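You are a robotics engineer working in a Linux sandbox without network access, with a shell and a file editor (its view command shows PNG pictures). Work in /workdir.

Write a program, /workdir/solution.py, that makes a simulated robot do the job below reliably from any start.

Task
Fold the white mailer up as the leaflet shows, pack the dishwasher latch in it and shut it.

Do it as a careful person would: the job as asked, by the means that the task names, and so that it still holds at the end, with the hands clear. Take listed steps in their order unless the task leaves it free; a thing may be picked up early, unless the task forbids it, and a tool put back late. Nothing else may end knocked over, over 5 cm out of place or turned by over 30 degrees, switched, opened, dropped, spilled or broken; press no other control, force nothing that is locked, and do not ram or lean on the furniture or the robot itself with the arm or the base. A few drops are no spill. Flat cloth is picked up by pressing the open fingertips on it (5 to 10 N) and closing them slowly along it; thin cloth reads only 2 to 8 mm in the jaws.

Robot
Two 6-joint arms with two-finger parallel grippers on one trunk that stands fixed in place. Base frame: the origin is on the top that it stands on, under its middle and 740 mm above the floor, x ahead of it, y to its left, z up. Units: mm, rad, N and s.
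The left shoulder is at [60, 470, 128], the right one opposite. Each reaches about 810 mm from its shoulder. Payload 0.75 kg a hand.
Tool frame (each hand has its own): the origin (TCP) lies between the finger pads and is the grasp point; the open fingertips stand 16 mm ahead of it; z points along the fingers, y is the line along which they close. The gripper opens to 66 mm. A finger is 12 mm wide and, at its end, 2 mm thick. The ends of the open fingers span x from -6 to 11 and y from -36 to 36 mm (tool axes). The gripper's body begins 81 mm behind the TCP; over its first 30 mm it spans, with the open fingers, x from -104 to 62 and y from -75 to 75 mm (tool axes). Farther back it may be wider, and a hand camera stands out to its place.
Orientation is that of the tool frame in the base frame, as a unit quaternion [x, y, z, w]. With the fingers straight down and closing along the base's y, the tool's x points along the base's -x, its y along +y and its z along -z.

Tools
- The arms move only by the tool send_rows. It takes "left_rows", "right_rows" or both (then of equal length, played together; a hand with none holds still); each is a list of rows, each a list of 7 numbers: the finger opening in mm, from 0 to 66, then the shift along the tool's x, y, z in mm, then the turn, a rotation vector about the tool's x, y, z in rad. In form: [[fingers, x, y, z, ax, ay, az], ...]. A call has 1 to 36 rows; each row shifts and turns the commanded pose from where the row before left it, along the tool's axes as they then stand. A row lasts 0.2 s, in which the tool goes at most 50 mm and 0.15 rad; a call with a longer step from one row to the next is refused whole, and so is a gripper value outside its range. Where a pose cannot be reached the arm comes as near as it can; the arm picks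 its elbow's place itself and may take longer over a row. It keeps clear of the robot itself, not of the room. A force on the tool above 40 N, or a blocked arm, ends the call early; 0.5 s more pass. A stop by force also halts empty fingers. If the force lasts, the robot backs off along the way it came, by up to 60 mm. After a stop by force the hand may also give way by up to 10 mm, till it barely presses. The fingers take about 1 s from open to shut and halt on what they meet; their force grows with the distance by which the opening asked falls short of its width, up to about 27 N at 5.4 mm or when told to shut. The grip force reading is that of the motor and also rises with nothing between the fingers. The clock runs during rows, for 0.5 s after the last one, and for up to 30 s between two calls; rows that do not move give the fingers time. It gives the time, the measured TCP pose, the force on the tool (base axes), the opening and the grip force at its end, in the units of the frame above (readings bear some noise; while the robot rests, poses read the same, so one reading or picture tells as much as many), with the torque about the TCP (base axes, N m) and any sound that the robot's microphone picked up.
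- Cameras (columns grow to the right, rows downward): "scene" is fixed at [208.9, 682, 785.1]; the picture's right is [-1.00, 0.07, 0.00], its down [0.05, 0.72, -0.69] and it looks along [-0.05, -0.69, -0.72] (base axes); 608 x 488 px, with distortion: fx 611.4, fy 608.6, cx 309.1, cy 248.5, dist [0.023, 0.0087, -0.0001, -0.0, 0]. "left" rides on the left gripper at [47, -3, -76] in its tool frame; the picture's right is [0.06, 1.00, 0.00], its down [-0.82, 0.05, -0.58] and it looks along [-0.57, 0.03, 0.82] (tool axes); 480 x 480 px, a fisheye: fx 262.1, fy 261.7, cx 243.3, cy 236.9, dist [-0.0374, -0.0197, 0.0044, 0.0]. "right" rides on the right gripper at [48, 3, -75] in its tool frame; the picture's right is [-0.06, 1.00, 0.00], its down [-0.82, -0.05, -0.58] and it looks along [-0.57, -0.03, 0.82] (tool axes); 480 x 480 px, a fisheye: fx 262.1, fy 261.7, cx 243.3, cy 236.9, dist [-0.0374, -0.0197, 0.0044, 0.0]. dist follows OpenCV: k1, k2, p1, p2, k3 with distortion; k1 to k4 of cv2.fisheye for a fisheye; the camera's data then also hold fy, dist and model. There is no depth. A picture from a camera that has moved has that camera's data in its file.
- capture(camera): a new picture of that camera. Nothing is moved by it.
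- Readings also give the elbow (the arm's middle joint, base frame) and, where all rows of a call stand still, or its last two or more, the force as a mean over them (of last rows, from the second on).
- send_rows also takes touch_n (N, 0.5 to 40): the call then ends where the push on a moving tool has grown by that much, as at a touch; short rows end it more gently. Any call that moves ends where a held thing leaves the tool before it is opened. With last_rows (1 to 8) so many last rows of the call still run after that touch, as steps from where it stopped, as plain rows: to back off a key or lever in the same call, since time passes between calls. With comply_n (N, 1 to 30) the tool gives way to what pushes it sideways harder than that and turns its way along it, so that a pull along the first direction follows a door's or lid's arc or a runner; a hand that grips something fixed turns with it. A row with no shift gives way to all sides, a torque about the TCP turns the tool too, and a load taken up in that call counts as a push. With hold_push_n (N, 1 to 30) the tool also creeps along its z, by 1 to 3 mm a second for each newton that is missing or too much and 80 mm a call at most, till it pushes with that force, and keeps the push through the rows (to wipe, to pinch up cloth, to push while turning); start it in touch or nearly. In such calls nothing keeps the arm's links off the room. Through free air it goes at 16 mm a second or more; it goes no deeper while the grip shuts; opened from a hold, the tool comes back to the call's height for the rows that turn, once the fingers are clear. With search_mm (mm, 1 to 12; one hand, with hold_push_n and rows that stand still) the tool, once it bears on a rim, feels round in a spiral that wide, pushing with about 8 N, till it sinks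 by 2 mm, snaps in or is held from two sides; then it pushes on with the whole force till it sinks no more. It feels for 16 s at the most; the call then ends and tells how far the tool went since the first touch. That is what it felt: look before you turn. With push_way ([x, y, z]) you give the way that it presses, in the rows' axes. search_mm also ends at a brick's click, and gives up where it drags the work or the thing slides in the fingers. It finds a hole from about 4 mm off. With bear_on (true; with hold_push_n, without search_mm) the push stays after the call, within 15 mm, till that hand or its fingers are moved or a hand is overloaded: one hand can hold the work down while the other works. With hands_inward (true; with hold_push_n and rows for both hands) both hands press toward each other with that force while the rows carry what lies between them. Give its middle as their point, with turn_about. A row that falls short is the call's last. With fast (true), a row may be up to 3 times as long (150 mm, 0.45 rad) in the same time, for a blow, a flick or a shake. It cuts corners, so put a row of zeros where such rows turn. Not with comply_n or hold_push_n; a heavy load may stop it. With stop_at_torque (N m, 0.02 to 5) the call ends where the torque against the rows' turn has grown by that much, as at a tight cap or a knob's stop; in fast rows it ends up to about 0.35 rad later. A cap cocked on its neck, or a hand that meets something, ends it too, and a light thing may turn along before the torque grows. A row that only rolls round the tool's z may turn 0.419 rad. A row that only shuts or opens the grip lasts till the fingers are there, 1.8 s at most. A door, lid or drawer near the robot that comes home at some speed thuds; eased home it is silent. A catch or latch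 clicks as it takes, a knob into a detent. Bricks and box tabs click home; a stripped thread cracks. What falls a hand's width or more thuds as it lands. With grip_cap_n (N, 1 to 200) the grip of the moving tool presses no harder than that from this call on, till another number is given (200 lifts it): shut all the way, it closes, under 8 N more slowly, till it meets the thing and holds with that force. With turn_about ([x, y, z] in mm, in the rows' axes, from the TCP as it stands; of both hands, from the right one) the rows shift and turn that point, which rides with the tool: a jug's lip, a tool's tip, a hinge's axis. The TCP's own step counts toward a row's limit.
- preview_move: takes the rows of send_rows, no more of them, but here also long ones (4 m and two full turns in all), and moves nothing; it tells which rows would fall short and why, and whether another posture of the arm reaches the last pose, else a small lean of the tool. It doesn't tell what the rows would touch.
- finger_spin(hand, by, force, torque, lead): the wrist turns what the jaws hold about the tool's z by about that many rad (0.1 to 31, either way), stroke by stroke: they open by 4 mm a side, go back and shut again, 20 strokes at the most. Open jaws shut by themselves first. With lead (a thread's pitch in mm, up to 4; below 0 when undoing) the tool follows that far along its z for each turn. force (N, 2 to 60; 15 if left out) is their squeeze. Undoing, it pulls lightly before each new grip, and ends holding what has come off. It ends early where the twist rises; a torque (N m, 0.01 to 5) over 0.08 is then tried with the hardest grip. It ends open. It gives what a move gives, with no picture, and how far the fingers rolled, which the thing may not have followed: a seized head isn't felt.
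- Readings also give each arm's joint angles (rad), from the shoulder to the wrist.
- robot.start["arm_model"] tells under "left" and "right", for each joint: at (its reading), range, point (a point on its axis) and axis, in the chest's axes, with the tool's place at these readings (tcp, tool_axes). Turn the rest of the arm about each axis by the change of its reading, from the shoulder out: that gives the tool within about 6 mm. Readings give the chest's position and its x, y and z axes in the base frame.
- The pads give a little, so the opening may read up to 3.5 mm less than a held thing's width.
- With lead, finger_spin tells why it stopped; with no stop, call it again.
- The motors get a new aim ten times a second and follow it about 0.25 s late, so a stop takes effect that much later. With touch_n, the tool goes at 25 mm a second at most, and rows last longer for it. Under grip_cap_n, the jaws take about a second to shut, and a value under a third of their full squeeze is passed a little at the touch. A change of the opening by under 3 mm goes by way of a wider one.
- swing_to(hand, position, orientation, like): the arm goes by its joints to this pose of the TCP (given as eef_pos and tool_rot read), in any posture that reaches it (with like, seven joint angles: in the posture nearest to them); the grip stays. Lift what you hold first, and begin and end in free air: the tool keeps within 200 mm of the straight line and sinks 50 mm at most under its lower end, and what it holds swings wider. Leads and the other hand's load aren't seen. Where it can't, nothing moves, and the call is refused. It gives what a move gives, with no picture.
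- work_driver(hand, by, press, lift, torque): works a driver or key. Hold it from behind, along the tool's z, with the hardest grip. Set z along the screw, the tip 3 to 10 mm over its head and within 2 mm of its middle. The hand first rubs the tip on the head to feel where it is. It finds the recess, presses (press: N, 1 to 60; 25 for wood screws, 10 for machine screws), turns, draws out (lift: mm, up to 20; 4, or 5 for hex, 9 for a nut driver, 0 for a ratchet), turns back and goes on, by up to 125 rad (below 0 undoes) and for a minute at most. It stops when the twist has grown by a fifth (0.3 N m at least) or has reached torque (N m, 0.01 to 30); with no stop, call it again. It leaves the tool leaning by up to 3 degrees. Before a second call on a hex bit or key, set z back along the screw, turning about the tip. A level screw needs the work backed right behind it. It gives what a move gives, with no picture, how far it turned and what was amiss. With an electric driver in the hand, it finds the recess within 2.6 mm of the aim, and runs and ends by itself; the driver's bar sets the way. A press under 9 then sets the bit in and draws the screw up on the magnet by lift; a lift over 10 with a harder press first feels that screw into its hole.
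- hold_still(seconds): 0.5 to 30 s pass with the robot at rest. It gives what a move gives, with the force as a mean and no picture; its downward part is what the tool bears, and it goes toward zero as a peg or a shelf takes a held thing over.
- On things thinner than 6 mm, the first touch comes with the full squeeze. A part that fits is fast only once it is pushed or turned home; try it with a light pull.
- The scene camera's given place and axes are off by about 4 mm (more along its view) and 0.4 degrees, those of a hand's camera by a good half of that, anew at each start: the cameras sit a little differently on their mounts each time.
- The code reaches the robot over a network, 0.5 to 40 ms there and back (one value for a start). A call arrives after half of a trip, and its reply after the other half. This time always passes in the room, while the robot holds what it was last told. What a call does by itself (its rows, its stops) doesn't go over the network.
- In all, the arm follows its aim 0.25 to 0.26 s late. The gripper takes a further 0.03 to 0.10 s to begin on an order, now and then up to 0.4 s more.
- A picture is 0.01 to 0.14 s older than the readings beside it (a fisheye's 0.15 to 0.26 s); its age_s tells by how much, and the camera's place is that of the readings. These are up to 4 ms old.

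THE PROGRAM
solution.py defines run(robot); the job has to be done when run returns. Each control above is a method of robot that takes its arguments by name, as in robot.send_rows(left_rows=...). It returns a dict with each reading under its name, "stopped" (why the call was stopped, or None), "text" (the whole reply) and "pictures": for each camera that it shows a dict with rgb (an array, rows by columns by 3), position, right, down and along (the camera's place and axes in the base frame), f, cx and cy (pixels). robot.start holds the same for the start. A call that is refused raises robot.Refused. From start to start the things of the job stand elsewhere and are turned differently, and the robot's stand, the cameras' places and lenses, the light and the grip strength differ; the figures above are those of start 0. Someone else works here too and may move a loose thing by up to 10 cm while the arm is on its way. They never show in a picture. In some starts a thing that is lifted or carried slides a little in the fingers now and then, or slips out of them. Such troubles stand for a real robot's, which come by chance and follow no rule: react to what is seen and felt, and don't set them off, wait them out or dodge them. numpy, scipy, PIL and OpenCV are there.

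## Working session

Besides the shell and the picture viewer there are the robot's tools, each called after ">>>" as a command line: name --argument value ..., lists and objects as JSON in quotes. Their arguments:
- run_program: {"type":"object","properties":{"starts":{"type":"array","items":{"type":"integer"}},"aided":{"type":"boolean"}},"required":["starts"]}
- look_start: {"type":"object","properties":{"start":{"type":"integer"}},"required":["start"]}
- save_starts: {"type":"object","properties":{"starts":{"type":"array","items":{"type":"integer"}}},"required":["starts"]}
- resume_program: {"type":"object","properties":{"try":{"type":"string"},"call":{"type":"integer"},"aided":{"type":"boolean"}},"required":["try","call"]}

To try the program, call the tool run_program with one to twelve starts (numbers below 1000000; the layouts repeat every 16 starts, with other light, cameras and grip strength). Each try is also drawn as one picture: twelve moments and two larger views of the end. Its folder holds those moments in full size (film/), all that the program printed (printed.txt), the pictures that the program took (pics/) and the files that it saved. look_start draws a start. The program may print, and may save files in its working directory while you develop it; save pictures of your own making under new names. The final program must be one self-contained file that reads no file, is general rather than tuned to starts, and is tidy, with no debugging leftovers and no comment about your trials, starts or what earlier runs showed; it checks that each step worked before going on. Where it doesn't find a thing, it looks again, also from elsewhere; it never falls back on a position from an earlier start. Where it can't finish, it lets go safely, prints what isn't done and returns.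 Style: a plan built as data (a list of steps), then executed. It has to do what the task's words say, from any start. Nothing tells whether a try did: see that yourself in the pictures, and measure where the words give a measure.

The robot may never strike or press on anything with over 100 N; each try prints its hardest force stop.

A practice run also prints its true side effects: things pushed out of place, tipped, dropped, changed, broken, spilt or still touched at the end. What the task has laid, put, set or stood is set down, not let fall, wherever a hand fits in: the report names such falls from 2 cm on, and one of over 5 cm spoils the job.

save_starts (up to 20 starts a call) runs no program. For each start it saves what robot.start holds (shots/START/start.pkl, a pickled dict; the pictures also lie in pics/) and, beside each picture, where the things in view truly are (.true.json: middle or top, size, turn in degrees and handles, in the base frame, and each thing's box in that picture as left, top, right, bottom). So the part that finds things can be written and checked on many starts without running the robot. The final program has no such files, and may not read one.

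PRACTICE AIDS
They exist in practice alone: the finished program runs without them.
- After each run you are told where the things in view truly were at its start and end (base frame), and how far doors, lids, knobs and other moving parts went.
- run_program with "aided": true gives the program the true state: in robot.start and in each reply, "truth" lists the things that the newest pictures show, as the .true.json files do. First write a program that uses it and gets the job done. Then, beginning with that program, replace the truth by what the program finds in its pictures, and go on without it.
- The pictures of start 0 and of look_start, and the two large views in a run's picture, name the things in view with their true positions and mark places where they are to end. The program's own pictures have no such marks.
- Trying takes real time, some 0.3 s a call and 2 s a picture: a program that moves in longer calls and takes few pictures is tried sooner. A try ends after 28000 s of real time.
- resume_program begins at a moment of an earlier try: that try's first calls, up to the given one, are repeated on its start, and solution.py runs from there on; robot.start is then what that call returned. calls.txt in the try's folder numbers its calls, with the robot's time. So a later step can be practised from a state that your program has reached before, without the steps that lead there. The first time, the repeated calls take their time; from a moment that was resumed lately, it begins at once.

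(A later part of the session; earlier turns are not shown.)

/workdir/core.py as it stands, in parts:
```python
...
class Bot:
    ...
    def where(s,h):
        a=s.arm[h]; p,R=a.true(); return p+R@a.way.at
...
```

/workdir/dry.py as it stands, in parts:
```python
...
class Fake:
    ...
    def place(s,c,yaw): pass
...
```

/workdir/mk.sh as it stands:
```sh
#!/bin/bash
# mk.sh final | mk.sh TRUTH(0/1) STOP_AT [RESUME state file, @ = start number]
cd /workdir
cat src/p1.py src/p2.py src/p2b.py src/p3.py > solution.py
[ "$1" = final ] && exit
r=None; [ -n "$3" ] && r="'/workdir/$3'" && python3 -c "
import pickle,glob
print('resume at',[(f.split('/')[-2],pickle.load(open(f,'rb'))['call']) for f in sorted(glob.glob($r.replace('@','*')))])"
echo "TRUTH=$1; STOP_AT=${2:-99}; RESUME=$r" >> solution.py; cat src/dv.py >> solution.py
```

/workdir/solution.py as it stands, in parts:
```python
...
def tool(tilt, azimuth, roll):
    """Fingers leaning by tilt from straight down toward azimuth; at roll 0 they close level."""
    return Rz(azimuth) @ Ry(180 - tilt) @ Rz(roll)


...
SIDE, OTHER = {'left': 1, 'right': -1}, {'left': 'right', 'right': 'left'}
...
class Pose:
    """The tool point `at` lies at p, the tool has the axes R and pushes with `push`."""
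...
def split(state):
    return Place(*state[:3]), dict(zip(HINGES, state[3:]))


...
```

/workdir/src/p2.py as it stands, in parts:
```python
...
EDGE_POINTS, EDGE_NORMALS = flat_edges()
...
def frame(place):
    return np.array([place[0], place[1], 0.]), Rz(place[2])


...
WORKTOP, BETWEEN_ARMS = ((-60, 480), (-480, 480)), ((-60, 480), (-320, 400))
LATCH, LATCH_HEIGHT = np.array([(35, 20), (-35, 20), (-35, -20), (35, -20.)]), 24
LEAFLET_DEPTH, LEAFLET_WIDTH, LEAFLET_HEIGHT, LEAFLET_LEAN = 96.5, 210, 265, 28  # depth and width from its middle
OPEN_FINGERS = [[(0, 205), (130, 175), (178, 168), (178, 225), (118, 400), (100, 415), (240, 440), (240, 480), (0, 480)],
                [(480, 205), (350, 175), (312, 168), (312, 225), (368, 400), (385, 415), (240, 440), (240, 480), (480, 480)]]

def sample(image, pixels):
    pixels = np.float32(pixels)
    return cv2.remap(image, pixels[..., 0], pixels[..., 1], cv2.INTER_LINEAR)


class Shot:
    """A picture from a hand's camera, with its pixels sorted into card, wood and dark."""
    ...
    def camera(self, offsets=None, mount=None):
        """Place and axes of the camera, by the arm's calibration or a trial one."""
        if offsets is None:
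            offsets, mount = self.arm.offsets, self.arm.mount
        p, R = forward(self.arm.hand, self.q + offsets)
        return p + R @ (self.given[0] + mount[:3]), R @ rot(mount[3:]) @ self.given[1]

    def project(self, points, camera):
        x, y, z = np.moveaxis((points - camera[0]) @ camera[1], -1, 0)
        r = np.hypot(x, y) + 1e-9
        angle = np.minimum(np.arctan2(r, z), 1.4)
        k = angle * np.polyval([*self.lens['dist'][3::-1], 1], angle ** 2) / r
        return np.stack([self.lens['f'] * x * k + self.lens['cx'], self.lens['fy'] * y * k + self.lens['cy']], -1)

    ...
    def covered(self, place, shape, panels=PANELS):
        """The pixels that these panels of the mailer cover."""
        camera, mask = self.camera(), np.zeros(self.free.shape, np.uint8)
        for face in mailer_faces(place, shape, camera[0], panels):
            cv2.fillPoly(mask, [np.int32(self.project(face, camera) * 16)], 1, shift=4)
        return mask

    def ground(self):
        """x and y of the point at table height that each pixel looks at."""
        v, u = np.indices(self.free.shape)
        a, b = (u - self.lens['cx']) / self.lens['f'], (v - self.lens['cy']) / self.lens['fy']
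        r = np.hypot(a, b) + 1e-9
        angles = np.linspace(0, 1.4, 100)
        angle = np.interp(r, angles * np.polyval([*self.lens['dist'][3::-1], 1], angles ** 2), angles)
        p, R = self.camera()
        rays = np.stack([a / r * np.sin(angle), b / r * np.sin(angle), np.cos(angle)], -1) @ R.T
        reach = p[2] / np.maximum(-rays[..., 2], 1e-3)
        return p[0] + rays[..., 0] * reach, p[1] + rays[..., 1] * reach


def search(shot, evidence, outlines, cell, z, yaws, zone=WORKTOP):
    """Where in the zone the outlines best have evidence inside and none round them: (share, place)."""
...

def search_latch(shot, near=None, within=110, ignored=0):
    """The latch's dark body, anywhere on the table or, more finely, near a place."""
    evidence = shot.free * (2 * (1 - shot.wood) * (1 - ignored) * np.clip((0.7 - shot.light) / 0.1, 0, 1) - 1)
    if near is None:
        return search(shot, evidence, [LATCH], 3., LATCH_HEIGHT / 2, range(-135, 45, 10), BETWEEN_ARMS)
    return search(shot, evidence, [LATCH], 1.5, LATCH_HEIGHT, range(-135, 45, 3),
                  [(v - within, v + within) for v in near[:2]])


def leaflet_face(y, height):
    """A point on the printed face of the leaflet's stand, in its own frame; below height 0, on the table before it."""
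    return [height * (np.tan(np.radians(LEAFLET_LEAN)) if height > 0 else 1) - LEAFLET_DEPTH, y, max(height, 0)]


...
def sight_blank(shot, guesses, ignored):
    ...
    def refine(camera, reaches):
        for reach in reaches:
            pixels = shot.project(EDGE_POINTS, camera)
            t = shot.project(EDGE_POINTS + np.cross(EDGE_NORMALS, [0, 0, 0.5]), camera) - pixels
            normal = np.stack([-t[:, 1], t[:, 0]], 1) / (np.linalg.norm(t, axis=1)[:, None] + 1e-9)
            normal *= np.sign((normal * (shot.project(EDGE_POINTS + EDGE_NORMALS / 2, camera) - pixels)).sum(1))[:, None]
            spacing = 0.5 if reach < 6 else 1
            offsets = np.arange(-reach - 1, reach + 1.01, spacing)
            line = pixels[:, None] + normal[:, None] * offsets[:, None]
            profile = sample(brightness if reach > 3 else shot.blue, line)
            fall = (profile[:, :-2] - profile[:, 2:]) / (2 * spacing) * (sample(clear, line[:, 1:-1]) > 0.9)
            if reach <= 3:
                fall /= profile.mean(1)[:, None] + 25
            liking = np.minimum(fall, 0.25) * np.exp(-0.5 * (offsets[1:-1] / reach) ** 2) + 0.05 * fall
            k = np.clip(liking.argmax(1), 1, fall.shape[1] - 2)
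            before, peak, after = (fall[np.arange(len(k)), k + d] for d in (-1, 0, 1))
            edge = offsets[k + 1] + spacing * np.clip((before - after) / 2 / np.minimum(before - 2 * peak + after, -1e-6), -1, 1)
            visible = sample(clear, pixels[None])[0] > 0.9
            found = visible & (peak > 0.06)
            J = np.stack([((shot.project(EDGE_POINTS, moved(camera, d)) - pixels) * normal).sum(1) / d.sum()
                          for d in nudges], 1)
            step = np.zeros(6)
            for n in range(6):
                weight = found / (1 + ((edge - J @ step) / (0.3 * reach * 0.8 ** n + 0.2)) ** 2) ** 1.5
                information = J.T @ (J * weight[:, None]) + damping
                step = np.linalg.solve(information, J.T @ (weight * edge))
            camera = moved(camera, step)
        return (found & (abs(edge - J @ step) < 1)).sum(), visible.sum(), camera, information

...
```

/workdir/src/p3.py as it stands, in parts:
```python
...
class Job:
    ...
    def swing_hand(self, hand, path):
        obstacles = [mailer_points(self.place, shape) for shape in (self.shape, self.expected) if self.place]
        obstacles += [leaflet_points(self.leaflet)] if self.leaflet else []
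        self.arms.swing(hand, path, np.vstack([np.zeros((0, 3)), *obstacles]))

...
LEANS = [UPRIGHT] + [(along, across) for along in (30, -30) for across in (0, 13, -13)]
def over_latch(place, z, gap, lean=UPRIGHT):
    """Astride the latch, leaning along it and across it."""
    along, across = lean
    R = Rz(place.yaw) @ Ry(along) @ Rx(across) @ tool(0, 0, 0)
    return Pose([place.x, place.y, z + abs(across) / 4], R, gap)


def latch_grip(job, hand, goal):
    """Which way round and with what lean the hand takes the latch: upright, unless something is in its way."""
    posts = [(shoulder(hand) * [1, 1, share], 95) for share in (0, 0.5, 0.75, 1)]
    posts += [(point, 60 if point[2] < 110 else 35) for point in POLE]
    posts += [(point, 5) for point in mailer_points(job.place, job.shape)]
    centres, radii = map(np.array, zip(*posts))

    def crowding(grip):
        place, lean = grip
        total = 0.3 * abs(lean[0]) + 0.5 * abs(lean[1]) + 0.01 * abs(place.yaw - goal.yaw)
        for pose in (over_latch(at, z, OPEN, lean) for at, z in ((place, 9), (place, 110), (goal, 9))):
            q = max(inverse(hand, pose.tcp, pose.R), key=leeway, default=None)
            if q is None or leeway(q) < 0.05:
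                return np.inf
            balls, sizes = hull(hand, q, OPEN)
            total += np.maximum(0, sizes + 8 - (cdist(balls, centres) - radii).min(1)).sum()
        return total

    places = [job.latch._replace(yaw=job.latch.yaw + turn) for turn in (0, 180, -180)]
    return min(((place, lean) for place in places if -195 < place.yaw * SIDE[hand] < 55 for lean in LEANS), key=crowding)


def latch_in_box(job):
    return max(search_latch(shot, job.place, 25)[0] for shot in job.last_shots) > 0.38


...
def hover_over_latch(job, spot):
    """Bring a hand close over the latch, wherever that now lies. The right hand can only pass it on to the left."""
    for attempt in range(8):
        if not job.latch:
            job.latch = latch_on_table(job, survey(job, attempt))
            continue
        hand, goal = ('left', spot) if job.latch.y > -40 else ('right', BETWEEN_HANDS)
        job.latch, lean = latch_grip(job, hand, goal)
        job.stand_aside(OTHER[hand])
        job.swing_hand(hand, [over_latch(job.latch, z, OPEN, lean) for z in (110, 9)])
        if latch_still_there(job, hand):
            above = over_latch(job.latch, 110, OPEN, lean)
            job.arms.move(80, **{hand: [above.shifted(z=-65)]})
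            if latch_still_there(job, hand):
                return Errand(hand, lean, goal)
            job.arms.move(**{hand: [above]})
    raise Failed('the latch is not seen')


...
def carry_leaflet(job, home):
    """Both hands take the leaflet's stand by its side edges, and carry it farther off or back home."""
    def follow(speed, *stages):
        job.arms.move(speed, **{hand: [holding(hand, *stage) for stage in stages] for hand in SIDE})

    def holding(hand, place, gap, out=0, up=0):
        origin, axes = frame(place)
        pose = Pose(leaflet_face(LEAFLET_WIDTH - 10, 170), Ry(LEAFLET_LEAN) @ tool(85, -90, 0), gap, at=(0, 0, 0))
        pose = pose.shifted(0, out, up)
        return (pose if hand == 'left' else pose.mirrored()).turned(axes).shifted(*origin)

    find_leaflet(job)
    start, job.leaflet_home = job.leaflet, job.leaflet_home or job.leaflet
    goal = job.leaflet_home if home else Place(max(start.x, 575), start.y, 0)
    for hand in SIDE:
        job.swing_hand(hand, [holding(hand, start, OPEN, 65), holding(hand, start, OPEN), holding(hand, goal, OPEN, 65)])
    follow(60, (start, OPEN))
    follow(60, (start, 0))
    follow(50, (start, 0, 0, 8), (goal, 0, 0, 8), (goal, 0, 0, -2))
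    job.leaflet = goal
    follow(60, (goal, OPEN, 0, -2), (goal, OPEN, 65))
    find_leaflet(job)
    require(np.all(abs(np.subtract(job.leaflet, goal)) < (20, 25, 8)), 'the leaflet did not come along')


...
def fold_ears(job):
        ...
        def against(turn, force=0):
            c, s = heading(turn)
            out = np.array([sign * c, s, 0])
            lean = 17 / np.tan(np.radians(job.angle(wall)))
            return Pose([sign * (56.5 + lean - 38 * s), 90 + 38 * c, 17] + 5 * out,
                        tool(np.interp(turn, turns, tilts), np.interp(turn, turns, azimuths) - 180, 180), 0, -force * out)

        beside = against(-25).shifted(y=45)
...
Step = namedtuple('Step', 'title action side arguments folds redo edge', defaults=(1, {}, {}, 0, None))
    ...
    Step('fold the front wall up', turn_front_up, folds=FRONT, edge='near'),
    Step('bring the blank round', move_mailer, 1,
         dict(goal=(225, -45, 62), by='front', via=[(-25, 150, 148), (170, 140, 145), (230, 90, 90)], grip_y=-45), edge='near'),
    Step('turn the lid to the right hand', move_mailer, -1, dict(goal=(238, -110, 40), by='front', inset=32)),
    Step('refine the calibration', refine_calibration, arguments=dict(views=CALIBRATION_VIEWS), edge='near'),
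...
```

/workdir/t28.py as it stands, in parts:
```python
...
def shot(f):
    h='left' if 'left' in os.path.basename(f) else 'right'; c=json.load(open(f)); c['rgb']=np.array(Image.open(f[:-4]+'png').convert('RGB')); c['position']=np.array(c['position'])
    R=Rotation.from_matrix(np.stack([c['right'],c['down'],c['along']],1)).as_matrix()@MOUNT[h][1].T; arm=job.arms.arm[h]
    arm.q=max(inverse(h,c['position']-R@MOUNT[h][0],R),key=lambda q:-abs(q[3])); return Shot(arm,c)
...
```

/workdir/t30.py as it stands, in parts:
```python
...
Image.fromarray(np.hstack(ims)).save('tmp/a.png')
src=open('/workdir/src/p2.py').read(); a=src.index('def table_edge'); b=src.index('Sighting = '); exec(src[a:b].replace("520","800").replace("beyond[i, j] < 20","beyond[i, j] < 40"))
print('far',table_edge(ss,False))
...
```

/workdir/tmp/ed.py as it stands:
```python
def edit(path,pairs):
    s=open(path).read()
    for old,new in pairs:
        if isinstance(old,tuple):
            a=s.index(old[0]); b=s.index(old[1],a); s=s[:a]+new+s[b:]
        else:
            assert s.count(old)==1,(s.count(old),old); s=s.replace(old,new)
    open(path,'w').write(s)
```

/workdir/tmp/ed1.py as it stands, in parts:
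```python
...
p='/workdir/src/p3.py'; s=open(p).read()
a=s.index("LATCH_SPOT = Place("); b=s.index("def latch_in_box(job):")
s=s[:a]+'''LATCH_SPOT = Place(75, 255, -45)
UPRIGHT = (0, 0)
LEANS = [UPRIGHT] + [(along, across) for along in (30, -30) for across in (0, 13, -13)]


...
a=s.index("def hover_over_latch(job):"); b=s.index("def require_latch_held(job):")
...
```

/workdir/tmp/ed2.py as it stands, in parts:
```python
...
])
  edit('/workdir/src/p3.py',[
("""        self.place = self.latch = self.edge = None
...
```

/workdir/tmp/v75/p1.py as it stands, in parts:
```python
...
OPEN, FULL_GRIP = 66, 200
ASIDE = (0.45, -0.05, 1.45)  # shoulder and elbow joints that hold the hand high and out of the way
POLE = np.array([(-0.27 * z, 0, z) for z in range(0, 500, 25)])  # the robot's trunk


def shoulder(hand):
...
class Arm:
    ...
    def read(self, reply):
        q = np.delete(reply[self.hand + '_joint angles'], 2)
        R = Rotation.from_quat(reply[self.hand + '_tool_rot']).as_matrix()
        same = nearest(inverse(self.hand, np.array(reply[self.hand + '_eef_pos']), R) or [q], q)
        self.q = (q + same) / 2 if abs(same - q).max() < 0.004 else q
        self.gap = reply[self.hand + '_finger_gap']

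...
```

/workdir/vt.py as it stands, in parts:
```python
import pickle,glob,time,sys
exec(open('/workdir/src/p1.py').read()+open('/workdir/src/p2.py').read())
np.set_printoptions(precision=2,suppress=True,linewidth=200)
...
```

```bash
cd /workdir; mkdir -p tmp/v78 && cp src/* tmp/v78/
grep -A22 "put the latch aside" runs/078_start84/log.txt | cut -c1-110 | sed 's/np.float64//g' | head -16; echo; grep -A40 "pack the latch" runs/078_start100/log.txt | cut -c1-130 | grep -v "^     go" | head -34; echo; for d in runs/078_*; do echo $d $(awk '/pack the latch/{f=1} /crease the lid/{f=0} f&&/latch [0-9]/{printf "%s ",$3}' $d/log.txt); done; grep -A14 "roll the left" runs/078_start100/log.txt | head -0; awk '/lock the left/{f=1} /turn the right side/{f=0} f' runs/078_start100/log.txt | cut -c1-150 | grep -v "^     go" | head -12
```

```text
-- 4 put the latch aside, after call 140 edge near -71.0 leaflet Place(x=(572.0), y=(24.0)
   latch 145 0.51 (126 -182 -125) true [125.0, -192.0, 12.0, 49.0]
   latch 145 0.24 (303 -110 -5) true [125.0, -192.0, 12.0, 49.0]
   latch 149 0.38 (114 -194 -132) true [125.0, -192.0, 12.0, 49.0]
   latch 154 0.36 (102 397 -135) true [125.0, -192.0, 12.0, 49.0]
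   latch 154 0.24 (315 -194 -5) true [125.0, -192.0, 12.0, 49.0]
   latch 159 0.50 (126 -185 -125) true [125.0, -192.0, 12.0, 49.0]
   latch 159 0.24 (300 -107 -5) true [125.0, -192.0, 12.0, 49.0]
   latch 163 0.38 (114 -194 -132) true [125.0, -192.0, 12.0, 49.0]
   latch 168 0.36 (105 397 -135) true [125.0, -192.0, 12.0, 49.0]
   latch 168 0.24 (303 -182 -95) true [125.0, -192.0, 12.0, 49.0]
   latch 173 0.49 (126 -185 -125) true [125.0, -192.0, 12.0, 49.0]
   latch 173 0.24 (303 -107 -5) true [125.0, -192.0, 12.0, 49.0]
   latch 177 0.37 (114 -194 -132) true [125.0, -192.0, 12.0, 49.0]
   FAILED 177 the latch is not seen (-7 153 -180) 
   saw 188 q0.98 err (-4.6 1.3 358.6) | true (-7 153 -180) 

-- 25 pack the latch, after call 647 
   latch 647 0.16 (170 -19 -15) true [334.0, 377.0, 12.0, -44.0]
   latch 647 0.07 (167 -13 -24) true [334.0, 377.0, 12.0, -44.0]
   latch 651 0.70 (331 376 -45) true [334.0, 377.0, 12.0, -44.0]
   latch 654 0.72 (329 379 -45) true [334.0, 377.0, 12.0, -44.0]
   saw 668 q0.95 err (-7.1 -3.2 -0.6) I+89/96 I-88/98 | true (199 -34 -24) I-98 T-81 O-90 BE-90 FE-90 W-93 F85 B91 BE+90 W+94 O+90
   latch 668 0.34 (188 -41 -114) true [193.0, -42.0, 15.0, -115.0]
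   latch 668 0.29 (192 -43 -111) true [193.0, -42.0, 15.0, -115.0]
   FAILED 668 the latch is not seen in the box (199 -34 -24) I-98 T-81 O-90 BE-90 FE-90 W-93 F85 B91 BE+90 W+94 O+90 T+83 FE+89 I+
   saw 677 q0.95 err (-7.0 -3.0 -0.5) I+89/96 I-88/98 | true (199 -34 -24) I-98 T-81 O-90 BE-90 FE-90 W-93 F85 B91 BE+90 W+94 O+90
-- 25 pack the latch, after call 677 
   latch 677 0.34 (188 -39 -114) true [193.0, -42.0, 15.0, -115.0]
   latch 677 0.28 (194 -42 -111) true [193.0, -42.0, 15.0, -115.0]
   latch 682 0.40 (-18 -47 25) true [193.0, -42.0, 15.0, -115.0]
   latch 682 0.40 (-18 49 -25) true [193.0, -42.0, 15.0, -115.0]
   latch 687 0.43 (-6 -23 -105) true [193.0, -42.0, 15.0, -115.0]
   latch 687 0.47 (-3 34 -35) true [193.0, -42.0, 15.0, -115.0]
   refused 690 swing_to it found no way there; nothing moved
   FAILED 690 swing_to was refused: it found no way there; nothing moved (199 -34 -24) I-98 T-81 O-90 BE-90 FE-90 W-93 F85 B91 BE+
   saw 699 q0.94 err (-7.1 -3.3 -0.6) I+89/96 I-88/98 | true (199 -34 -24) I-98 T-81 O-90 BE-90 FE-90 W-93 F85 B91 BE+90 W+94 O+90
-- 25 pack the latch, after call 699 
   latch 699 0.33 (188 -40 -114) true [193.0, -42.0, 15.0, -115.0]
   latch 699 0.37 (192 -43 -111) true [193.0, -42.0, 15.0, -115.0]
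   refused 702 swing_to it found no way there; nothing moved
   FAILED 702 swing_to was refused: it found no way there; nothing moved (199 -34 -24) I-98 T-81 O-90 BE-90 FE-90 W-93 F85 B91 BE+
-- end after call 706 (199 -34 -24) I-98 T-81 O-90 BE-90 FE-90 W-93 F85 B91 BE+90 W+94 O+90 T+83 FE+89 I+96

runs/078_start100 0.16 0.07 0.70 0.72 0.34 0.29 0.34 0.28 0.40 0.40 0.43 0.47 0.33 0.37
runs/078_start101 0.15 0.14 0.67 0.64 0.63 0.59
runs/078_start102 0.14 0.13 0.70 0.73 0.64 0.55
runs/078_start103 0.05 0.06 0.66 0.63 0.60 0.48
runs/078_start104 0.10 0.07 0.71 0.70 0.63 0.53
runs/078_start109 0.15 0.09 0.70 0.69 0.65 0.53
runs/078_start4 0.16 0.18 0.68 0.66 0.45 0.51
runs/078_start84
runs/078_start92 0.08 0.09 0.69 0.68 0.64 0.60
runs/078_start97 0.17 0.08 0.69 0.70 0.64 0.55
runs/078_start98 0.16 0.14 0.57 0.58 0.65 0.50
runs/078_start99 0.16 0.07 0.70 0.69 0.62 0.59
-- 16 lock the left wall, after call 420 
   FAILED 433 the tabs did not click home (213 -117 -25) W-4 F83 B83 BE+90 O+90 T+70 FE+90 I+108
   saw 445 q0.96 err (-6.3 -2.7 -0.1) T+87/70 I+89/108 | true (213 -117 -25) W-4 F83 B83 BE+90 O+90 T+70 FE+90 I+108
-- 15 roll the left wall over, after call 445 
   saw 474 q0.97 err (-6.3 -2.6 -0.4) T+87/72 I+89/106 | true (212 -117 -25) W-4 F84 B83 BE+90 O+90 T+72 FE+90 I+106
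-- 16 lock the left wall, after call 474 
   heard 478 click, click
   saw 485 q0.96 err (-6.8 -3.2 -0.3) | true (212 -117 -25) W-4 F84 B84 BE+89 O+89 T+86 FE+89 I+94
```

```bash
cd /workdir && cat > t32.py <<'E'
import sys,pickle,glob,numpy as np
from PIL import Image
exec(''.join(open(f'/workdir/src/{f}.py').read() for f in('p1','p2','p2b','p3')))
class A: pass
def load(f):
    d=pickle.load(open(f,'rb')); h,q,o,m,l=d['shots'][0]; a=A(); a.hand,a.q,a.offsets,a.mount=h,q,o,m; return Shot(a,l),d
def ev(s): return s.free * (2 * (1 - s.wood) * np.clip((0.7 - s.light) / 0.1, 0, 1) - 1)
if __name__=='__main__':
    ims=[]
    for g in sys.argv[1:]:
        s,d=load(sorted(glob.glob(g))[0]); c=np.int32(s.project(np.array(d['true'][:3]),s.camera())); x,y=np.clip(c-70,0,340)
        ims.append(np.vstack([cv2.resize(im[y:y+140,x:x+140],None,fx=1.7,fy=1.7) for im in (s.lens['rgb'],np.uint8(np.stack([s.wood*255,np.clip(s.light,0,1)*255*(1-s.wood),(ev(s)>0)*255],-1)))]))
    Image.fromarray(np.hstack(ims)).save('tmp/a.png')
E
python3 t32.py 'runs/078_start84/latch149r*' 'runs/078_start84/latch145r*' 'runs/078_start100/latch668l*' 'runs/078_start100/latch668r*' 'runs/078_start4/latch6[3-9]*l*'; grep -h "calib\|   err" runs/078_start{4,100}/log.txt | cut -c1-140;  grep -h "saw" runs/078_start4/log.txt | cut -c1-50 | tail -3
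```

```text
   calib 21 views, misfit max 2.0 (125.8 217.5 144.1) (-0.0 -0.4 0.3 1.5 -0.1 -3.7) (-0.7 0.2 0.0 -0.0 2.0 -0.5)
   err (-2.2 -1.5 -0.9)
-- 10 refine the calibration, after call 221 
   calib 41 views, misfit max 2.7 (237.2 -110.3 39.9) (0.0 -0.2 0.2 1.5 -0.2 -3.8) (-0.8 -0.0 0.3 -0.1 2.0 -0.6)
   err (-4.8 -3.3 -0.1)
   calib 21 views, misfit max 2.2 (124.4 217.1 144.2) (0.1 -0.5 0.4 1.4 -0.1 -3.5) (-0.7 0.1 0.1 -0.0 2.0 -0.7)
   err (-3.6 -1.9 -0.8)
-- 10 refine the calibration, after call 220 
   calib 41 views, misfit max 2.7 (237.4 -111.0 39.9) (0.0 -0.1 0.2 1.4 -0.2 -3.6) (-0.8 -0.0 0.3 0.0 2.0 -0.8)
   err (-5.6 -3.0 -0.1)
   saw 618 q0.90 err (-6.4 -2.3 -0.4) I-88/96 | tr
   saw 638 q0.90 err (-7.1 -2.1 -0.5) I-88/96 | tr
   saw 656 q0.95 err (-7.1 -1.2 -0.6) I-88/96 | trTraceback (most recent call last):
  File "/workdir/t32.py", line 11, in <module>
    s,d=load(sorted(glob.glob(g))[0]); c=np.int32(s.project(np.array(d['true'][:3]),s.camera())); x,y=np.clip(c-70,0,340)
             ~~~~~~~~~~~~~~~~~~~~^^^
IndexError: list index out of range
```

View /workdir/tmp/a.png

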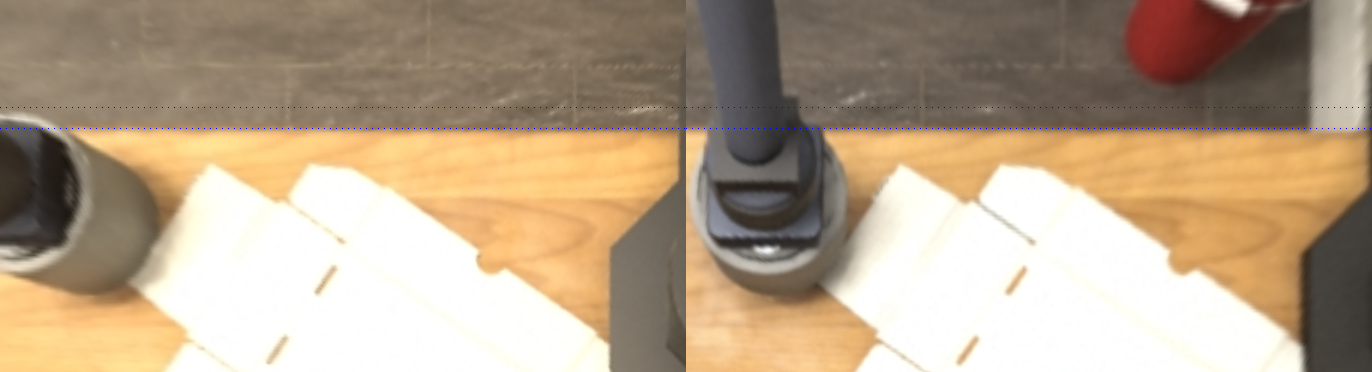

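```bash
cd /workdir && python3 t32.py 'runs/078_start84/latch149r*' 'runs/078_start84/latch145r*' 'runs/078_start100/latch668l*' 'runs/078_start100/latch668r*' "$(ls runs/078_start4/latch*l*.pkl | tail -1)"
```

```text
(no output)
```

View /workdir/tmp/a.png

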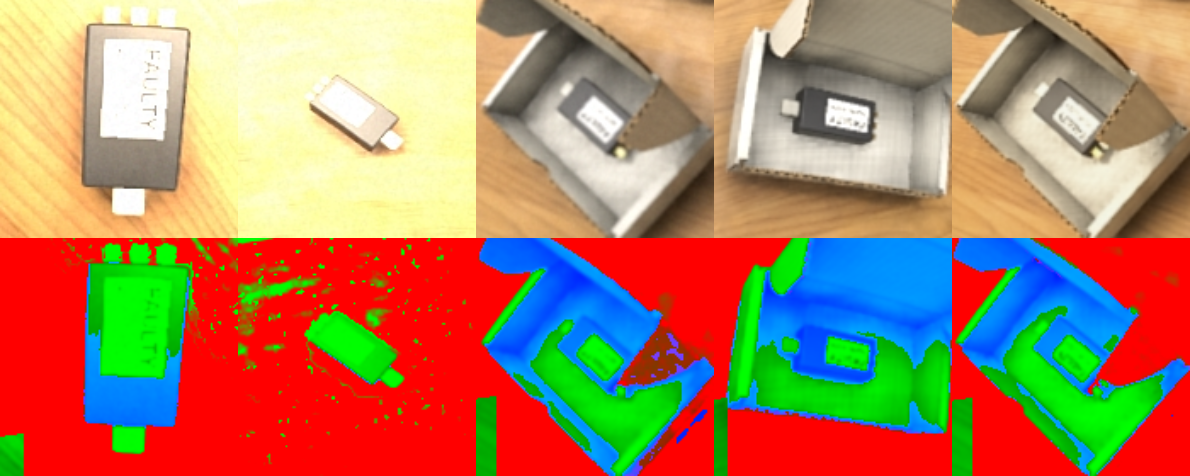

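```bash
cd /workdir && cat > t33.py <<'E'
from t32 import *
import re,collections
TH=(0.3,0.4,0.55,0.7,0.9)
def sl(shot,near,within,t,ign=0):
    e = shot.free * (2 * (1 - shot.wood) * (1-ign)* np.clip((t - shot.light) / 0.1, 0, 1) - 1)
    if near is None: return search(shot, e, [LATCH], 3., LATCH_HEIGHT / 2, range(-135, 45, 10), BETWEEN_ARMS)
    return search(shot, e, [LATCH], 1.5, LATCH_HEIGHT, range(-135, 45, 9),[(v - within, v + within) for v in near[:2]])
R=collections.defaultdict(list)
for f in sorted(glob.glob('runs/078_*/latch*.pkl'))+sorted(glob.glob('runs/074_*/latch*.pkl')):
    s,d=load(f); n=int(re.search(r'latch(\d+)',f)[1]); near=d['near']; T=d['true']
    if not T or ('start84' in f and n>165): continue
    box=near and n>400 and abs(near[0]-195)<25 and abs(near[1]+35)<25
    ign=0 if near else np.hypot(*s.ground())<100
    r=[sl(s,near,25 if box else 110,t,ign) for t in TH]; err=[np.hypot(p.x-T[0],p.y-T[1]) for _,p in r]
    kind=('full' if np.hypot(T[0]-near[0],T[1]-near[1])<40 else 'empty') if box else 'near' if near else 'wide'
    R[kind].append((f[5:],np.array([x[0] for x in r]),np.array(err)))
for k,v in R.items():
    S=np.array([x[1] for x in v]); E=np.array([x[2] for x in v]); print(k,len(v))
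    if k in('full','empty'): print('  min',S.min(0).round(2),'max',S.max(0).round(2),'best-of min/max',S.max(1).min().round(2),S.max(1).max().round(2))
    else:
        ok=E<25; print('  found',ok.sum(0),'true p10',[round(np.percentile(S[ok[:,i],i],10),2) for i in range(5)],'false max',[S[~ok[:,i],i].max().round(2) if (~ok[:,i]).any() else None for i in range(5)])
        for x in v:
            if (x[2][x[1].argmax()]>25 and x[1].max()>.4) or (k=='near' and x[1][3]<.55): print('   ',x[0],x[1].round(2),x[2].round())
E
time python3 t33.py 2>&1 | sed 's/np.float64//g' | cut -c1-170 | head -50
```

```text
Traceback (most recent call last):
  File "/workdir/t33.py", line 14, in <module>
    r=[sl(s,near,25 if box else 110,t,ign) for t in TH]; err=[np.hypot(p.x-T[0],p.y-T[1]) for _,p in r]
       ~~^^^^^^^^^^^^^^^^^^^^^^^^^^^^^^^^^
  File "/workdir/t33.py", line 6, in sl
    if near is None: return search(shot, e, [LATCH], 3., LATCH_HEIGHT / 2, range(-135, 45, 10), BETWEEN_ARMS)
                            ~~~~~~^^^^^^^^^^^^^^^^^^^^^^^^^^^^^^^^^^^^^^^^^^^^^^^^^^^^^^^^^^^^^^^^^^^^^^^^^^^
  File "<string>", line 547, in search
cv2.error: OpenCV(4.12.0) /io/opencv/modules/imgproc/src/templmatch.cpp:1168: error: (-215:Assertion failed) (depth == CV_8U || depth == CV_32F) && type == _templ.type() 

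real	0m0.872s
user	0m0.963s
sys	0m0.116s
```

```bash
cd /workdir && sed -i 's/ign=0 if near else np.hypot(\*s.ground())<100/ign=0 if near else np.uint8(np.hypot(*s.ground())<100)/' t33.py; time python3 t33.py 2>&1 | sed 's/np.float64//g' | cut -c1-170 | head -40
```

```text
wide 100
  found [21 37 61 66 70] true p10 [(0.31), (0.32), (0.4), (0.4), (0.43)] false max [(0.59), (0.67), (0.68), (0.66), (0.66)]
    078_start100/latch682l0.79.pkl [0.25 0.36 0.49 0.6  0.53] [419. 447.  87. 195.  96.]
    078_start100/latch687l0.98.pkl [0.24 0.36 0.68 0.63 0.54] [128. 447. 164.  89.  87.]
    078_start101/latch070l1.03.pkl [0.48 0.32 0.33 0.34 0.37] [559.  12.   6.   5.   5.]
    078_start101/latch070r0.48.pkl [0.36 0.53 0.68 0.65 0.62] [  9. 187. 187. 187. 187.]
    078_start102/latch071l1.00.pkl [0.47 0.32 0.34 0.34 0.34] [473. 265. 386. 386. 386.]
    078_start102/latch071r0.48.pkl [0.33 0.56 0.65 0.64 0.63] [254. 251. 254. 251. 251.]
    078_start104/latch071l1.11.pkl [0.52 0.3  0.35 0.35 0.35] [467. 470. 380. 380. 380.]
    078_start104/latch071r0.37.pkl [0.43 0.6  0.57 0.58 0.58] [217. 209. 206. 206. 206.]
    078_start92/latch068r0.13.pkl [0.54 0.55 0.6  0.61 0.61] [128. 115. 113. 113. 113.]
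    078_start97/latch071l0.97.pkl [0.51 0.28 0.35 0.35 0.35] [509. 419. 420. 420. 420.]
    078_start99/latch070r0.45.pkl [0.47 0.51 0.52 0.49 0.5 ] [269. 268. 269. 269.  12.]
    074_start49/latch071l0.97.pkl [0.52 0.3  0.35 0.35 0.35] [509. 498. 420. 420. 420.]
    074_start49/latch071r0.41.pkl [0.47 0.57 0.59 0.59 0.59] [254. 250. 252. 252. 252.]
    074_start53/latch070l1.03.pkl [0.5  0.43 0.33 0.35 0.37] [557. 559. 480.   3.   3.]
    074_start53/latch070r0.49.pkl [0.52 0.67 0.66 0.67 0.66] [ 16. 190. 190.  13.  12.]
    074_start54/latch071l1.00.pkl [0.51 0.28 0.34 0.34 0.34] [471. 463. 389. 389. 389.]
    074_start54/latch071r0.49.pkl [0.49 0.66 0.66 0.66 0.66] [254. 254. 251. 251. 251.]
    074_start56/latch071l1.11.pkl [0.5  0.36 0.35 0.35 0.35] [472. 386. 386. 386. 386.]
    074_start56/latch071r0.37.pkl [0.45 0.64 0.61 0.61 0.61] [220. 209. 206. 206. 206.]
    074_start58/latch073l0.93.pkl [0.49 0.29 0.35 0.35 0.35] [633. 556. 539. 539. 539.]
    074_start58/latch073r0.40.pkl [0.59 0.59 0.61 0.61 0.61] [261. 261. 261. 261. 261.]
    074_start66/latch502r0.80.pkl [0.24 0.28 0.49 0.61 0.45] [503. 204. 205. 348. 216.]
    074_start76/latch068l1.14.pkl [0.5  0.31 0.36 0.39 0.46] [544. 544. 452.   4.   7.]
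    074_start76/latch068r0.13.pkl [0.51 0.55 0.58 0.6  0.6 ] [128. 113. 113. 113. 113.]
near 87
  found [31 70 85 87 87] true p10 [(0.24), (0.3), (0.54), (0.58), (0.61)] false max [(0.43), (0.41), (0.23), None, None]
    078_start84/latch149r1.36.pkl [0.23 0.23 0.23 0.37 0.55] [105. 105. 105.  11.  10.]
    078_start84/latch163r1.35.pkl [0.23 0.23 0.23 0.37 0.54] [104. 104. 104.  11.  10.]
    074_start66/latch484l1.41.pkl [0.24 0.36 0.35 0.38 0.4 ] [135.  52.   6.   6.   6.]
    074_start66/latch505l1.67.pkl [0.31 0.36 0.5  0.54 0.57] [104.  84.   9.   9.   8.]
    074_start66/latch525l1.66.pkl [0.3  0.35 0.47 0.54 0.56] [129.  85.   8.   8.   8.]
    074_start76/latch479l1.37.pkl [0.23 0.39 0.42 0.44 0.46] [105.   9.   9.   9.   9.]
empty 54
  min [0.   0.   0.   0.05 0.02] max [0.   0.02 0.1  0.19 0.34] best-of min/max 0.06 0.34
full 46
  min [0.   0.02 0.24 0.24 0.22] max [0.11 0.5  0.62 0.64 0.54] best-of min/max 0.33 0.64
real	0m34.851s
user	0m34.057s
sys	0m0.771s
```

```bash
cd /workdir && for d in runs/078_start{92,97,98,99,101,102,103,104,109}; do echo $d $(awk '/-- 3/{exit} /latch [0-9]/{printf "%s %s,%s,%s |",$3,$4,$5,$6; t=$8 $9} END{print t}' $d/log.txt); done | cut -c9-190
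cat > t34.py <<'E'
from t32 import *
ims=[]
for f in ['078_start102/latch071r0.48','078_start100/latch687l0.98','074_start66/latch502r0.80']:
    s,d=load(f'runs/{f}.pkl'); ign=np.uint8(np.hypot(*s.ground())<100); r=search_latch(s,None,ignored=ign); im=s.lens['rgb'].copy(); o,a=frame(r[1])
    cv2.polylines(im,[np.int32(s.project(np.c_[LATCH,[12]*4]@a.T+o,s.camera()))],1,(0,255,0)); ims.append(im[:330,40:440]); print(r)
Image.fromarray(np.hstack(ims)).save('tmp/a.png')
E
python3 t34.py | sed 's/np.float64//g'
```

```text
_start92 0.63 (60,142,-85) |0.58 (60,148,-75) |0.45 (60,145,-85) |0.48 (60,151,-75) |0.64 (62,146,-78) |0.62 (62,147,-78) |[60.0,148.0,
_start97 0.63 (144,226,-95) |0.41 (144,211,-105) |0.38 (21,16,-45) |0.52 (141,211,-85) |0.59 (145,226,-90) |0.59 (144,225,-90) |[149.0,223.0,
_start98 0.60 (87,274,-5) |0.47 (3,-38,15) |0.61 (84,274,-5) |0.53 (93,262,25) |[97.0,273.0,
_start99 0.61 (174,199,-125) |0.49 (174,202,-125) |0.36 (-15,-32,15) |0.43 (21,-20,-135) |0.67 (175,200,-129) |0.66 (174,200,-132) |[182.0,199.0,
_start101 0.63 (60,244,35) |0.44 (3,31,-75) |0.41 (27,16,-45) |0.52 (60,232,15) |[57.0,242.0,
_start102 0.69 (171,202,-95) |0.54 (171,211,-95) |0.37 (30,13,-75) |0.49 (168,208,-95) |0.61 (174,204,-93) |0.63 (173,204,-90) |[170.0,201.0,
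_start103 0.59 (12,199,-115) |0.41 (24,-29,35) |0.53 (12,202,-115) |0.56 (18,190,-135) |0.67 (14,202,-117) |0.66 (16,202,-117) |[11.0,198.0,
_start104 0.63 (156,166,-5) |0.49 (159,160,15) |0.38 (0,-29,5) |0.54 (159,160,15) |0.68 (156,168,-12) |0.70 (156,168,-12) |[155.0,166.0,
_start109 0.59 (102,214,-45) |0.49 (117,196,-55) |0.62 (99,214,-45) |0.52 (114,199,-55) |[105.0,213.0,
(0.6364587545394897, Place(x=(-54.0), y=(88.0), yaw=35))
(0.6286629438400269, Place(x=(186.0), y=(-131.0), yaw=-25))
(0.6100564002990723, Place(x=(246.0), y=(40.0), yaw=-25))
```

View /workdir/tmp/a.png

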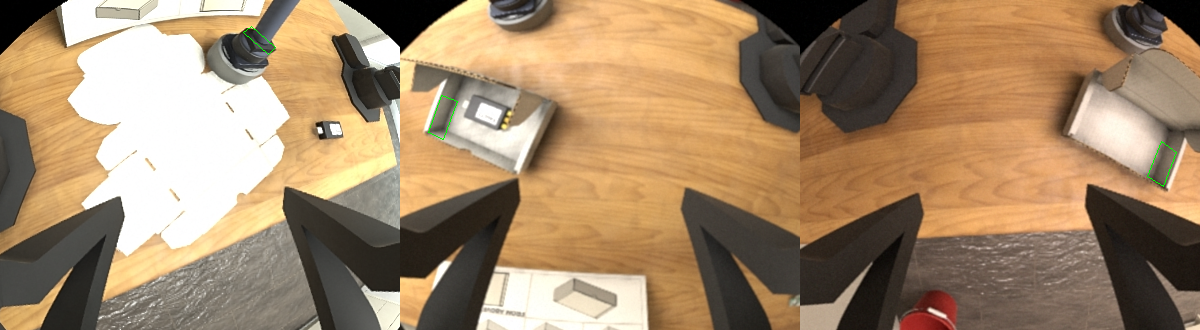

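```bash
cd /workdir && python3 - <<'E'
import sys; sys.path.insert(0,'/workdir/tmp')
from ed import edit
edit('/workdir/src/p2.py',[
('''    def ground(self):''','''    def trunk(self):
        """The pixels that the robot's trunk covers."""
        camera, mask = self.camera(), np.zeros(self.free.shape, np.uint8)
        radii = self.lens['f'] * POLE_RADII / np.linalg.norm(POLE - camera[0], axis=1)
        for pixel, radius in zip(self.project(POLE, camera), radii):
            cv2.circle(mask, tuple(map(int, pixel)), int(1.1 * radius), 1, -1)
        return mask

    def ground(self):'''),
(("def search_latch(","def leaflet_face"),'''def search_latch(shot, near=None, within=110, ignored=0, levels=(0.7, 0.9)):
    """The latch's body, darker than one of the levels: anywhere on the table or, more finely, near a place."""
    candidate = (1 - shot.wood) * (1 - (shot.trunk() | ignored))
    evidences = [shot.free * (2 * candidate * np.clip((level - shot.light) / 0.1, 0, 1) - 1) for level in levels]
    if near is None:
        grid = 3., LATCH_HEIGHT / 2, range(-135, 45, 10), BETWEEN_ARMS
    else:
        grid = 1.5, LATCH_HEIGHT, range(-135, 45, 3), [(v - within, v + within) for v in near[:2]]
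    return max(search(shot, evidence, [LATCH], *grid) for evidence in evidences)


'''),
])
edit('/workdir/src/p1.py',[("  # the robot's trunk\n","  # the robot's trunk\nPOLE_RADII = np.where(POLE[:, 2] < 110, 60, 35)\n")])
edit('/workdir/src/p3.py',[
("    posts += [(point, 60 if point[2] < 110 else 35) for point in POLE]\n","    posts += zip(POLE, POLE_RADII)\n"),
("search_latch(shot, job.place, 25)[0] for shot in job.last_shots) > 0.38","search_latch(shot, job.place, 25, levels=(0.45, 0.57, 0.7))[0] for shot in job.last_shots) > 0.32"),
("""        job.swing_hand(hand, [over_latch(job.latch, z, OPEN, lean) for z in (110, 9)])
        if latch""","""        try:
            job.swing_hand(hand, [over_latch(job.latch, z, OPEN, lean) for z in (110, 9)])
        except Failed:
            job.latch = None
            raise
        if latch"""),
])
E
cat > t33.py <<'E'
from t32 import *
import re,collections,time
R=collections.defaultdict(list); t0=time.time()
for f in sorted(glob.glob('runs/078_*/latch*.pkl'))+sorted(glob.glob('runs/074_*/latch*.pkl')):
    s,d=load(f); n=int(re.search(r'latch(\d+)',f)[1]); near=d['near']; T=d['true']
    if not T or ('start84' in f and n>165): continue
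    box=near and n>400 and abs(near[0]-195)<25 and abs(near[1]+35)<25
    ign=0
    if not box and n>400:
        L=pickle.load(open(max(g for g in glob.glob(f.rsplit('/',1)[0]+'/look*.pkl') if int(g[-7:-4])<=n),'rb')); ign=s.covered(L['place'],L['guesses'][0])
    sh,p=search_latch(s,near,25,levels=(0.45,0.57,0.7)) if box else search_latch(s,near,ignored=ign); err=np.hypot(p.x-T[0],p.y-T[1])
    kind=('full' if np.hypot(T[0]-near[0],T[1]-near[1])<40 else 'empty') if box else 'near' if near else 'wide'
    R[kind].append((f[5:],sh,err,p,f.rsplit('latch',1)[0]+str(n)))
for k,v in R.items():
    G=collections.defaultdict(list)
    for x in v: G[x[4]].append(x)
    B=[max(g,key=lambda x:x[1]) for g in G.values()]; print(k,len(B),'best per look: min %.2f max %.2f'%(min(x[1] for x in B),max(x[1] for x in B)))
    if k in('near','wide'):
        for x in v:
            if x[2]>25 and x[1]>.38 or x in B and x[1]<.5: print('   ',x[0],'%.2f %.0f'%x[1:3],np.round(x[3]),'*'*(x in B))
print(time.time()-t0)
E
python3 t33.py | cut -c1-120
```

```text
wide 29 best per look: min 0.36 max 0.75
    078_start100/latch682l0.79.pkl 0.37 447 [ 108.  397. -135.] *
    078_start100/latch687l0.98.pkl 0.36 447 [ 108.  397. -135.] *
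    078_start84/latch154r0.76.pkl 0.38 11 [ 114. -194. -135.] *
    074_start58/latch073r0.40.pkl 0.59 27 [ 90. 286. -65.] 
near 87 best per look: min 0.40 max 0.79
    074_start66/latch484l1.41.pkl 0.40 6 [ 50. 327.  -6.] *
    074_start76/latch479l1.37.pkl 0.46 9 [ 20. 316. -45.] *
empty 27 best per look: min 0.07 max 0.19
full 23 best per look: min 0.57 max 0.65
33.67226505279541
```

```bash
cd /workdir && sed -i 's/for shot in job.last_shots) > 0.32/for shot in job.last_shots) > 0.36/' src/p3.py && ./mk.sh final && (python3 -m pyflakes solution.py 2>&1 | head -5); awk 'length>120{print FILENAME": "FNR": "length}' solution.py; python3 - <<'E'
import re
s=open('/workdir/solution.py').read()
names=set(re.findall(r'^\s*def (\w+)',s,re.M))|set(n for l in re.findall(r'^([A-Z_, ]+) =',s,re.M) for n in l.split(', '))
print('unused:',[n for n in names if len(re.findall(r'\b'+n+r'\b',s))<2]); print(len(s.splitlines()),'lines')
E
grep -n "#" solution.py | grep -v "# ----" | sed 's/.*#/#/' | cut -c1-125
```

```text
python3.13: No module named pyflakes
solution.py: 462: 121
solution.py: 463: 125
solution.py: 641: 121
solution.py: 652: 129
solution.py: 785: 121
solution.py: 809: 121
solution.py: 813: 129
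solution.py: 1127: 121
solution.py: 1225: 121
solution.py: 1404: 122
solution.py: 1655: 128
unused: ['    R', '        S', '        R', '    W', '        J', '            J']
1724 lines
# per N m
# between the fingertips, in tool axes
# shoulder and elbow joints that hold the hand high and out of the way
# the robot's trunk
# true minus read joint angles
# true minus given place and turn of the camera
# smaller changes would open the jaws first
# A flap that brushes both fingers counts as a held thing, so that stop is no failure.
# Its frame has the origin under the middle of the base, x toward the front wall and z up.
# A name's + or - tells the side (y). A shape maps panel names to hinge angles.
# depth and width from its middle
# overexposed wood
# A state is the mailer's place followed by the angles of HINGES.
# Only against the bare table is everything pale surely the mailer.
# the mailer has been moved, or its lid bent
# the camera, in tool axes
# a line of sight that passes clear of the fingers
# tilt, azimuth from the arm's own heading, roll and distance, for the left hand
# tilt, azimuth and distance of the left hand's views between the steps, the best first
# the table's edge at which the front wall is folded: 'far' or 'near'
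# between the shoulders the mailer is seen more from the front
# the blank's front wall faces the edge
# the leaflet's drawings look like it
# keeps the right hand away from its own shoulder
# between the trunk and the left shoulder
# the tips slip a little on the card
# of the finger's flank, which meets the wing's edge
# makes room for the lid to come over
# the back wall has given way: push it upright by the wing
# The fingertip stays on the inner wall's face till that is nearly upright: its end would jam on the pad.
# the right hand has the shorter way to either wall
# the push takes the back wall to its stop
# away from the hand on the rim
# the force that balances the moments in both creases, within what friction bears
# the flap is in already
# `folds` gives, for each panel that the step folds, the angles that it may rest at afterwards.
# When a step fails, so many steps before it as `redo` says are done again with it.
# A step with an `edge` is done only where the blank faces that edge of the table.
```

```bash
cd /workdir && python3 - <<'E'
import sys; sys.path.insert(0,'/workdir/tmp')
from ed import edit
edit('/workdir/src/p2.py',[
(("OPEN_FINGERS = ","\n\ndef sample"),'''OPEN_FINGERS = [[*finger_outline, (240, 440), (240, 480), (finger_outline[0][0], 480)] for finger_outline in (
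    [(0, 205), (130, 175), (178, 168), (178, 225), (118, 400), (100, 415)],
    [(480, 205), (350, 175), (312, 168), (312, 225), (368, 400), (385, 415)])]  # pixels
'''.replace('finger_outline','rim')),
("            normal *= np.sign((normal * (shot.project(EDGE_POINTS + EDGE_NORMALS / 2, camera) - pixels)).sum(1))[:, None]\n",
 "            outward = shot.project(EDGE_POINTS + EDGE_NORMALS / 2, camera) - pixels\n            normal *= np.sign((normal * outward).sum(1))[:, None]\n"),
("            edge = offsets[k + 1] + spacing * np.clip((before - after) / 2 / np.minimum(before - 2 * peak + after, -1e-6), -1, 1)\n",
 "            curvature = np.minimum(before - 2 * peak + after, -1e-6)\n            edge = offsets[k + 1] + spacing * np.clip((before - after) / 2 / curvature, -1, 1)\n"),
])
edit('/workdir/src/p3.py',[
("    return min(((place, lean) for place in places if -195 < place.yaw * SIDE[hand] < 55 for lean in LEANS), key=crowding)",
 "    grips = [(place, lean) for place in places if -195 < place.yaw * SIDE[hand] < 55 for lean in LEANS]\n    return min(grips, key=crowding)"),
("""        job.swing_hand(hand, [holding(hand, start, OPEN, 65), holding(hand, start, OPEN), holding(hand, goal, OPEN, 65)])
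""","""        job.swing_hand(hand, [holding(hand, place, OPEN, out) for place, out in ((start, 65), (start, 0), (goal, 65))])
"""),
("""            return Pose([sign * (56.5 + lean - 38 * s), 90 + 38 * c, 17] + 5 * out,
                        tool(np.interp(turn, turns, tilts), np.interp(turn, turns, azimuths) - 180, 180), 0, -force * out)
""","""            R = tool(np.interp(turn, turns, tilts), np.interp(turn, turns, azimuths) - 180, 180)
            return Pose([sign * (56.5 + lean - 38 * s), 90 + 38 * c, 17] + 5 * out, R, 0, -force * out)
"""),
("""    Step('bring the blank round', move_mailer, 1,
         dict(goal=(225, -45, 62), by='front', via=[(-25, 150, 148), (170, 140, 145), (230, 90, 90)], grip_y=-45), edge='near'),
""","""    Step('bring the blank round', move_mailer, edge='near', arguments=dict(
        goal=(225, -45, 62), by='front', via=[(-25, 150, 148), (170, 140, 145), (230, 90, 90)], grip_y=-45)),
"""),
])
E
./mk.sh final; awk 'length>120{print FNR": "$0}' solution.py; python3 -c "
exec(open('solution.py').read()); print(OPEN_FINGERS)"; sed -n '/^def track/,/^# -----/p' solution.py
```

```text
788:             return np.where(PANEL_MAP[cell[..., 0], cell[..., 1]] == np.arange(len(axes))[:, None], share, np.inf).min(0)
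812:         step = np.where(rim[:, None], 0.6 * (grey[:, :-6] - grey[:, 6:]) + 0.4 * np.tanh(step), 0.6 * np.tanh(abs(step)))
816:         near = np.maximum(step - 0.8 * step[np.arange(len(best)), best][:, None], 0) * (abs(offsets - offsets[best, None]) < 2.1)
[[(0, 205), (130, 175), (178, 168), (178, 225), (118, 400), (100, 415), (240, 440), (240, 480), (0, 480)], [(480, 205), (350, 175), (312, 168), (312, 225), (368, 400), (385, 415), (240, 440), (240, 480), (480, 480)]]
def track(shots, far_edge, place, expected, before):
    """The mailer's place and shape, near the one expected or the one before; None if it is not seen."""
    views = [Silhouette(shot, far_edge) for shot in shots]
    expected, before = (np.array([*place, *(shape.get(name, 0) for name in HINGES)]) for shape in (expected, before))
    folding = abs(expected - before) > 0.01

    def settle(starts, loose):
        spread = np.where(loose, 25, np.where(abs(before) > 15, 6, 2.5))
        spread[:3] = 20, 20, 10
        guesses = [np.r_[start, (before + (expected - before) * share)[3:]]
                   for start in starts for share in ((1, 0.5, 0) if folding.any() else (1,))]
        state = max((fit_state(views, guess, spread, (12, 8, 5, 3, 2)) for guess in guesses),
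                    key=lambda s: score(views, s))
        for i in np.flatnonzero(loose):
            trials = [np.r_[state[:i], angle, state[i + 1:]] for angle in (state[i], *range(0, 141, 7))]
            state = max(trials, key=lambda trial: score(views, trial) - 0.35 * abs(trial[i] - expected[i]))
        return fit_state(views, np.where(loose, state, np.r_[state[:3], before[3:]]), spread, (4, 3, 2, 2))

    state = settle([place], folding)
    if likeness(views, state) < 0.88:  # the mailer has been moved, or its lid bent
        shifts = np.mgrid[-150:151:20, -150:151:20, -20:21:20].reshape(3, -1).T
        starts = sorted(place + shifts, key=lambda start: -sum(v.overlap(np.r_[start, expected[3:]]) for v in views))
        loose = folding | np.r_[[False] * 3, np.array(HINGES) == 'lid']
        state = max(state, settle([state[:3], *starts[:3]], loose), key=lambda s: score(views, s))
    return split(state) if likeness(views, state) > 0.78 else None


# ---------------------------------------------------------------- looking and handling
```

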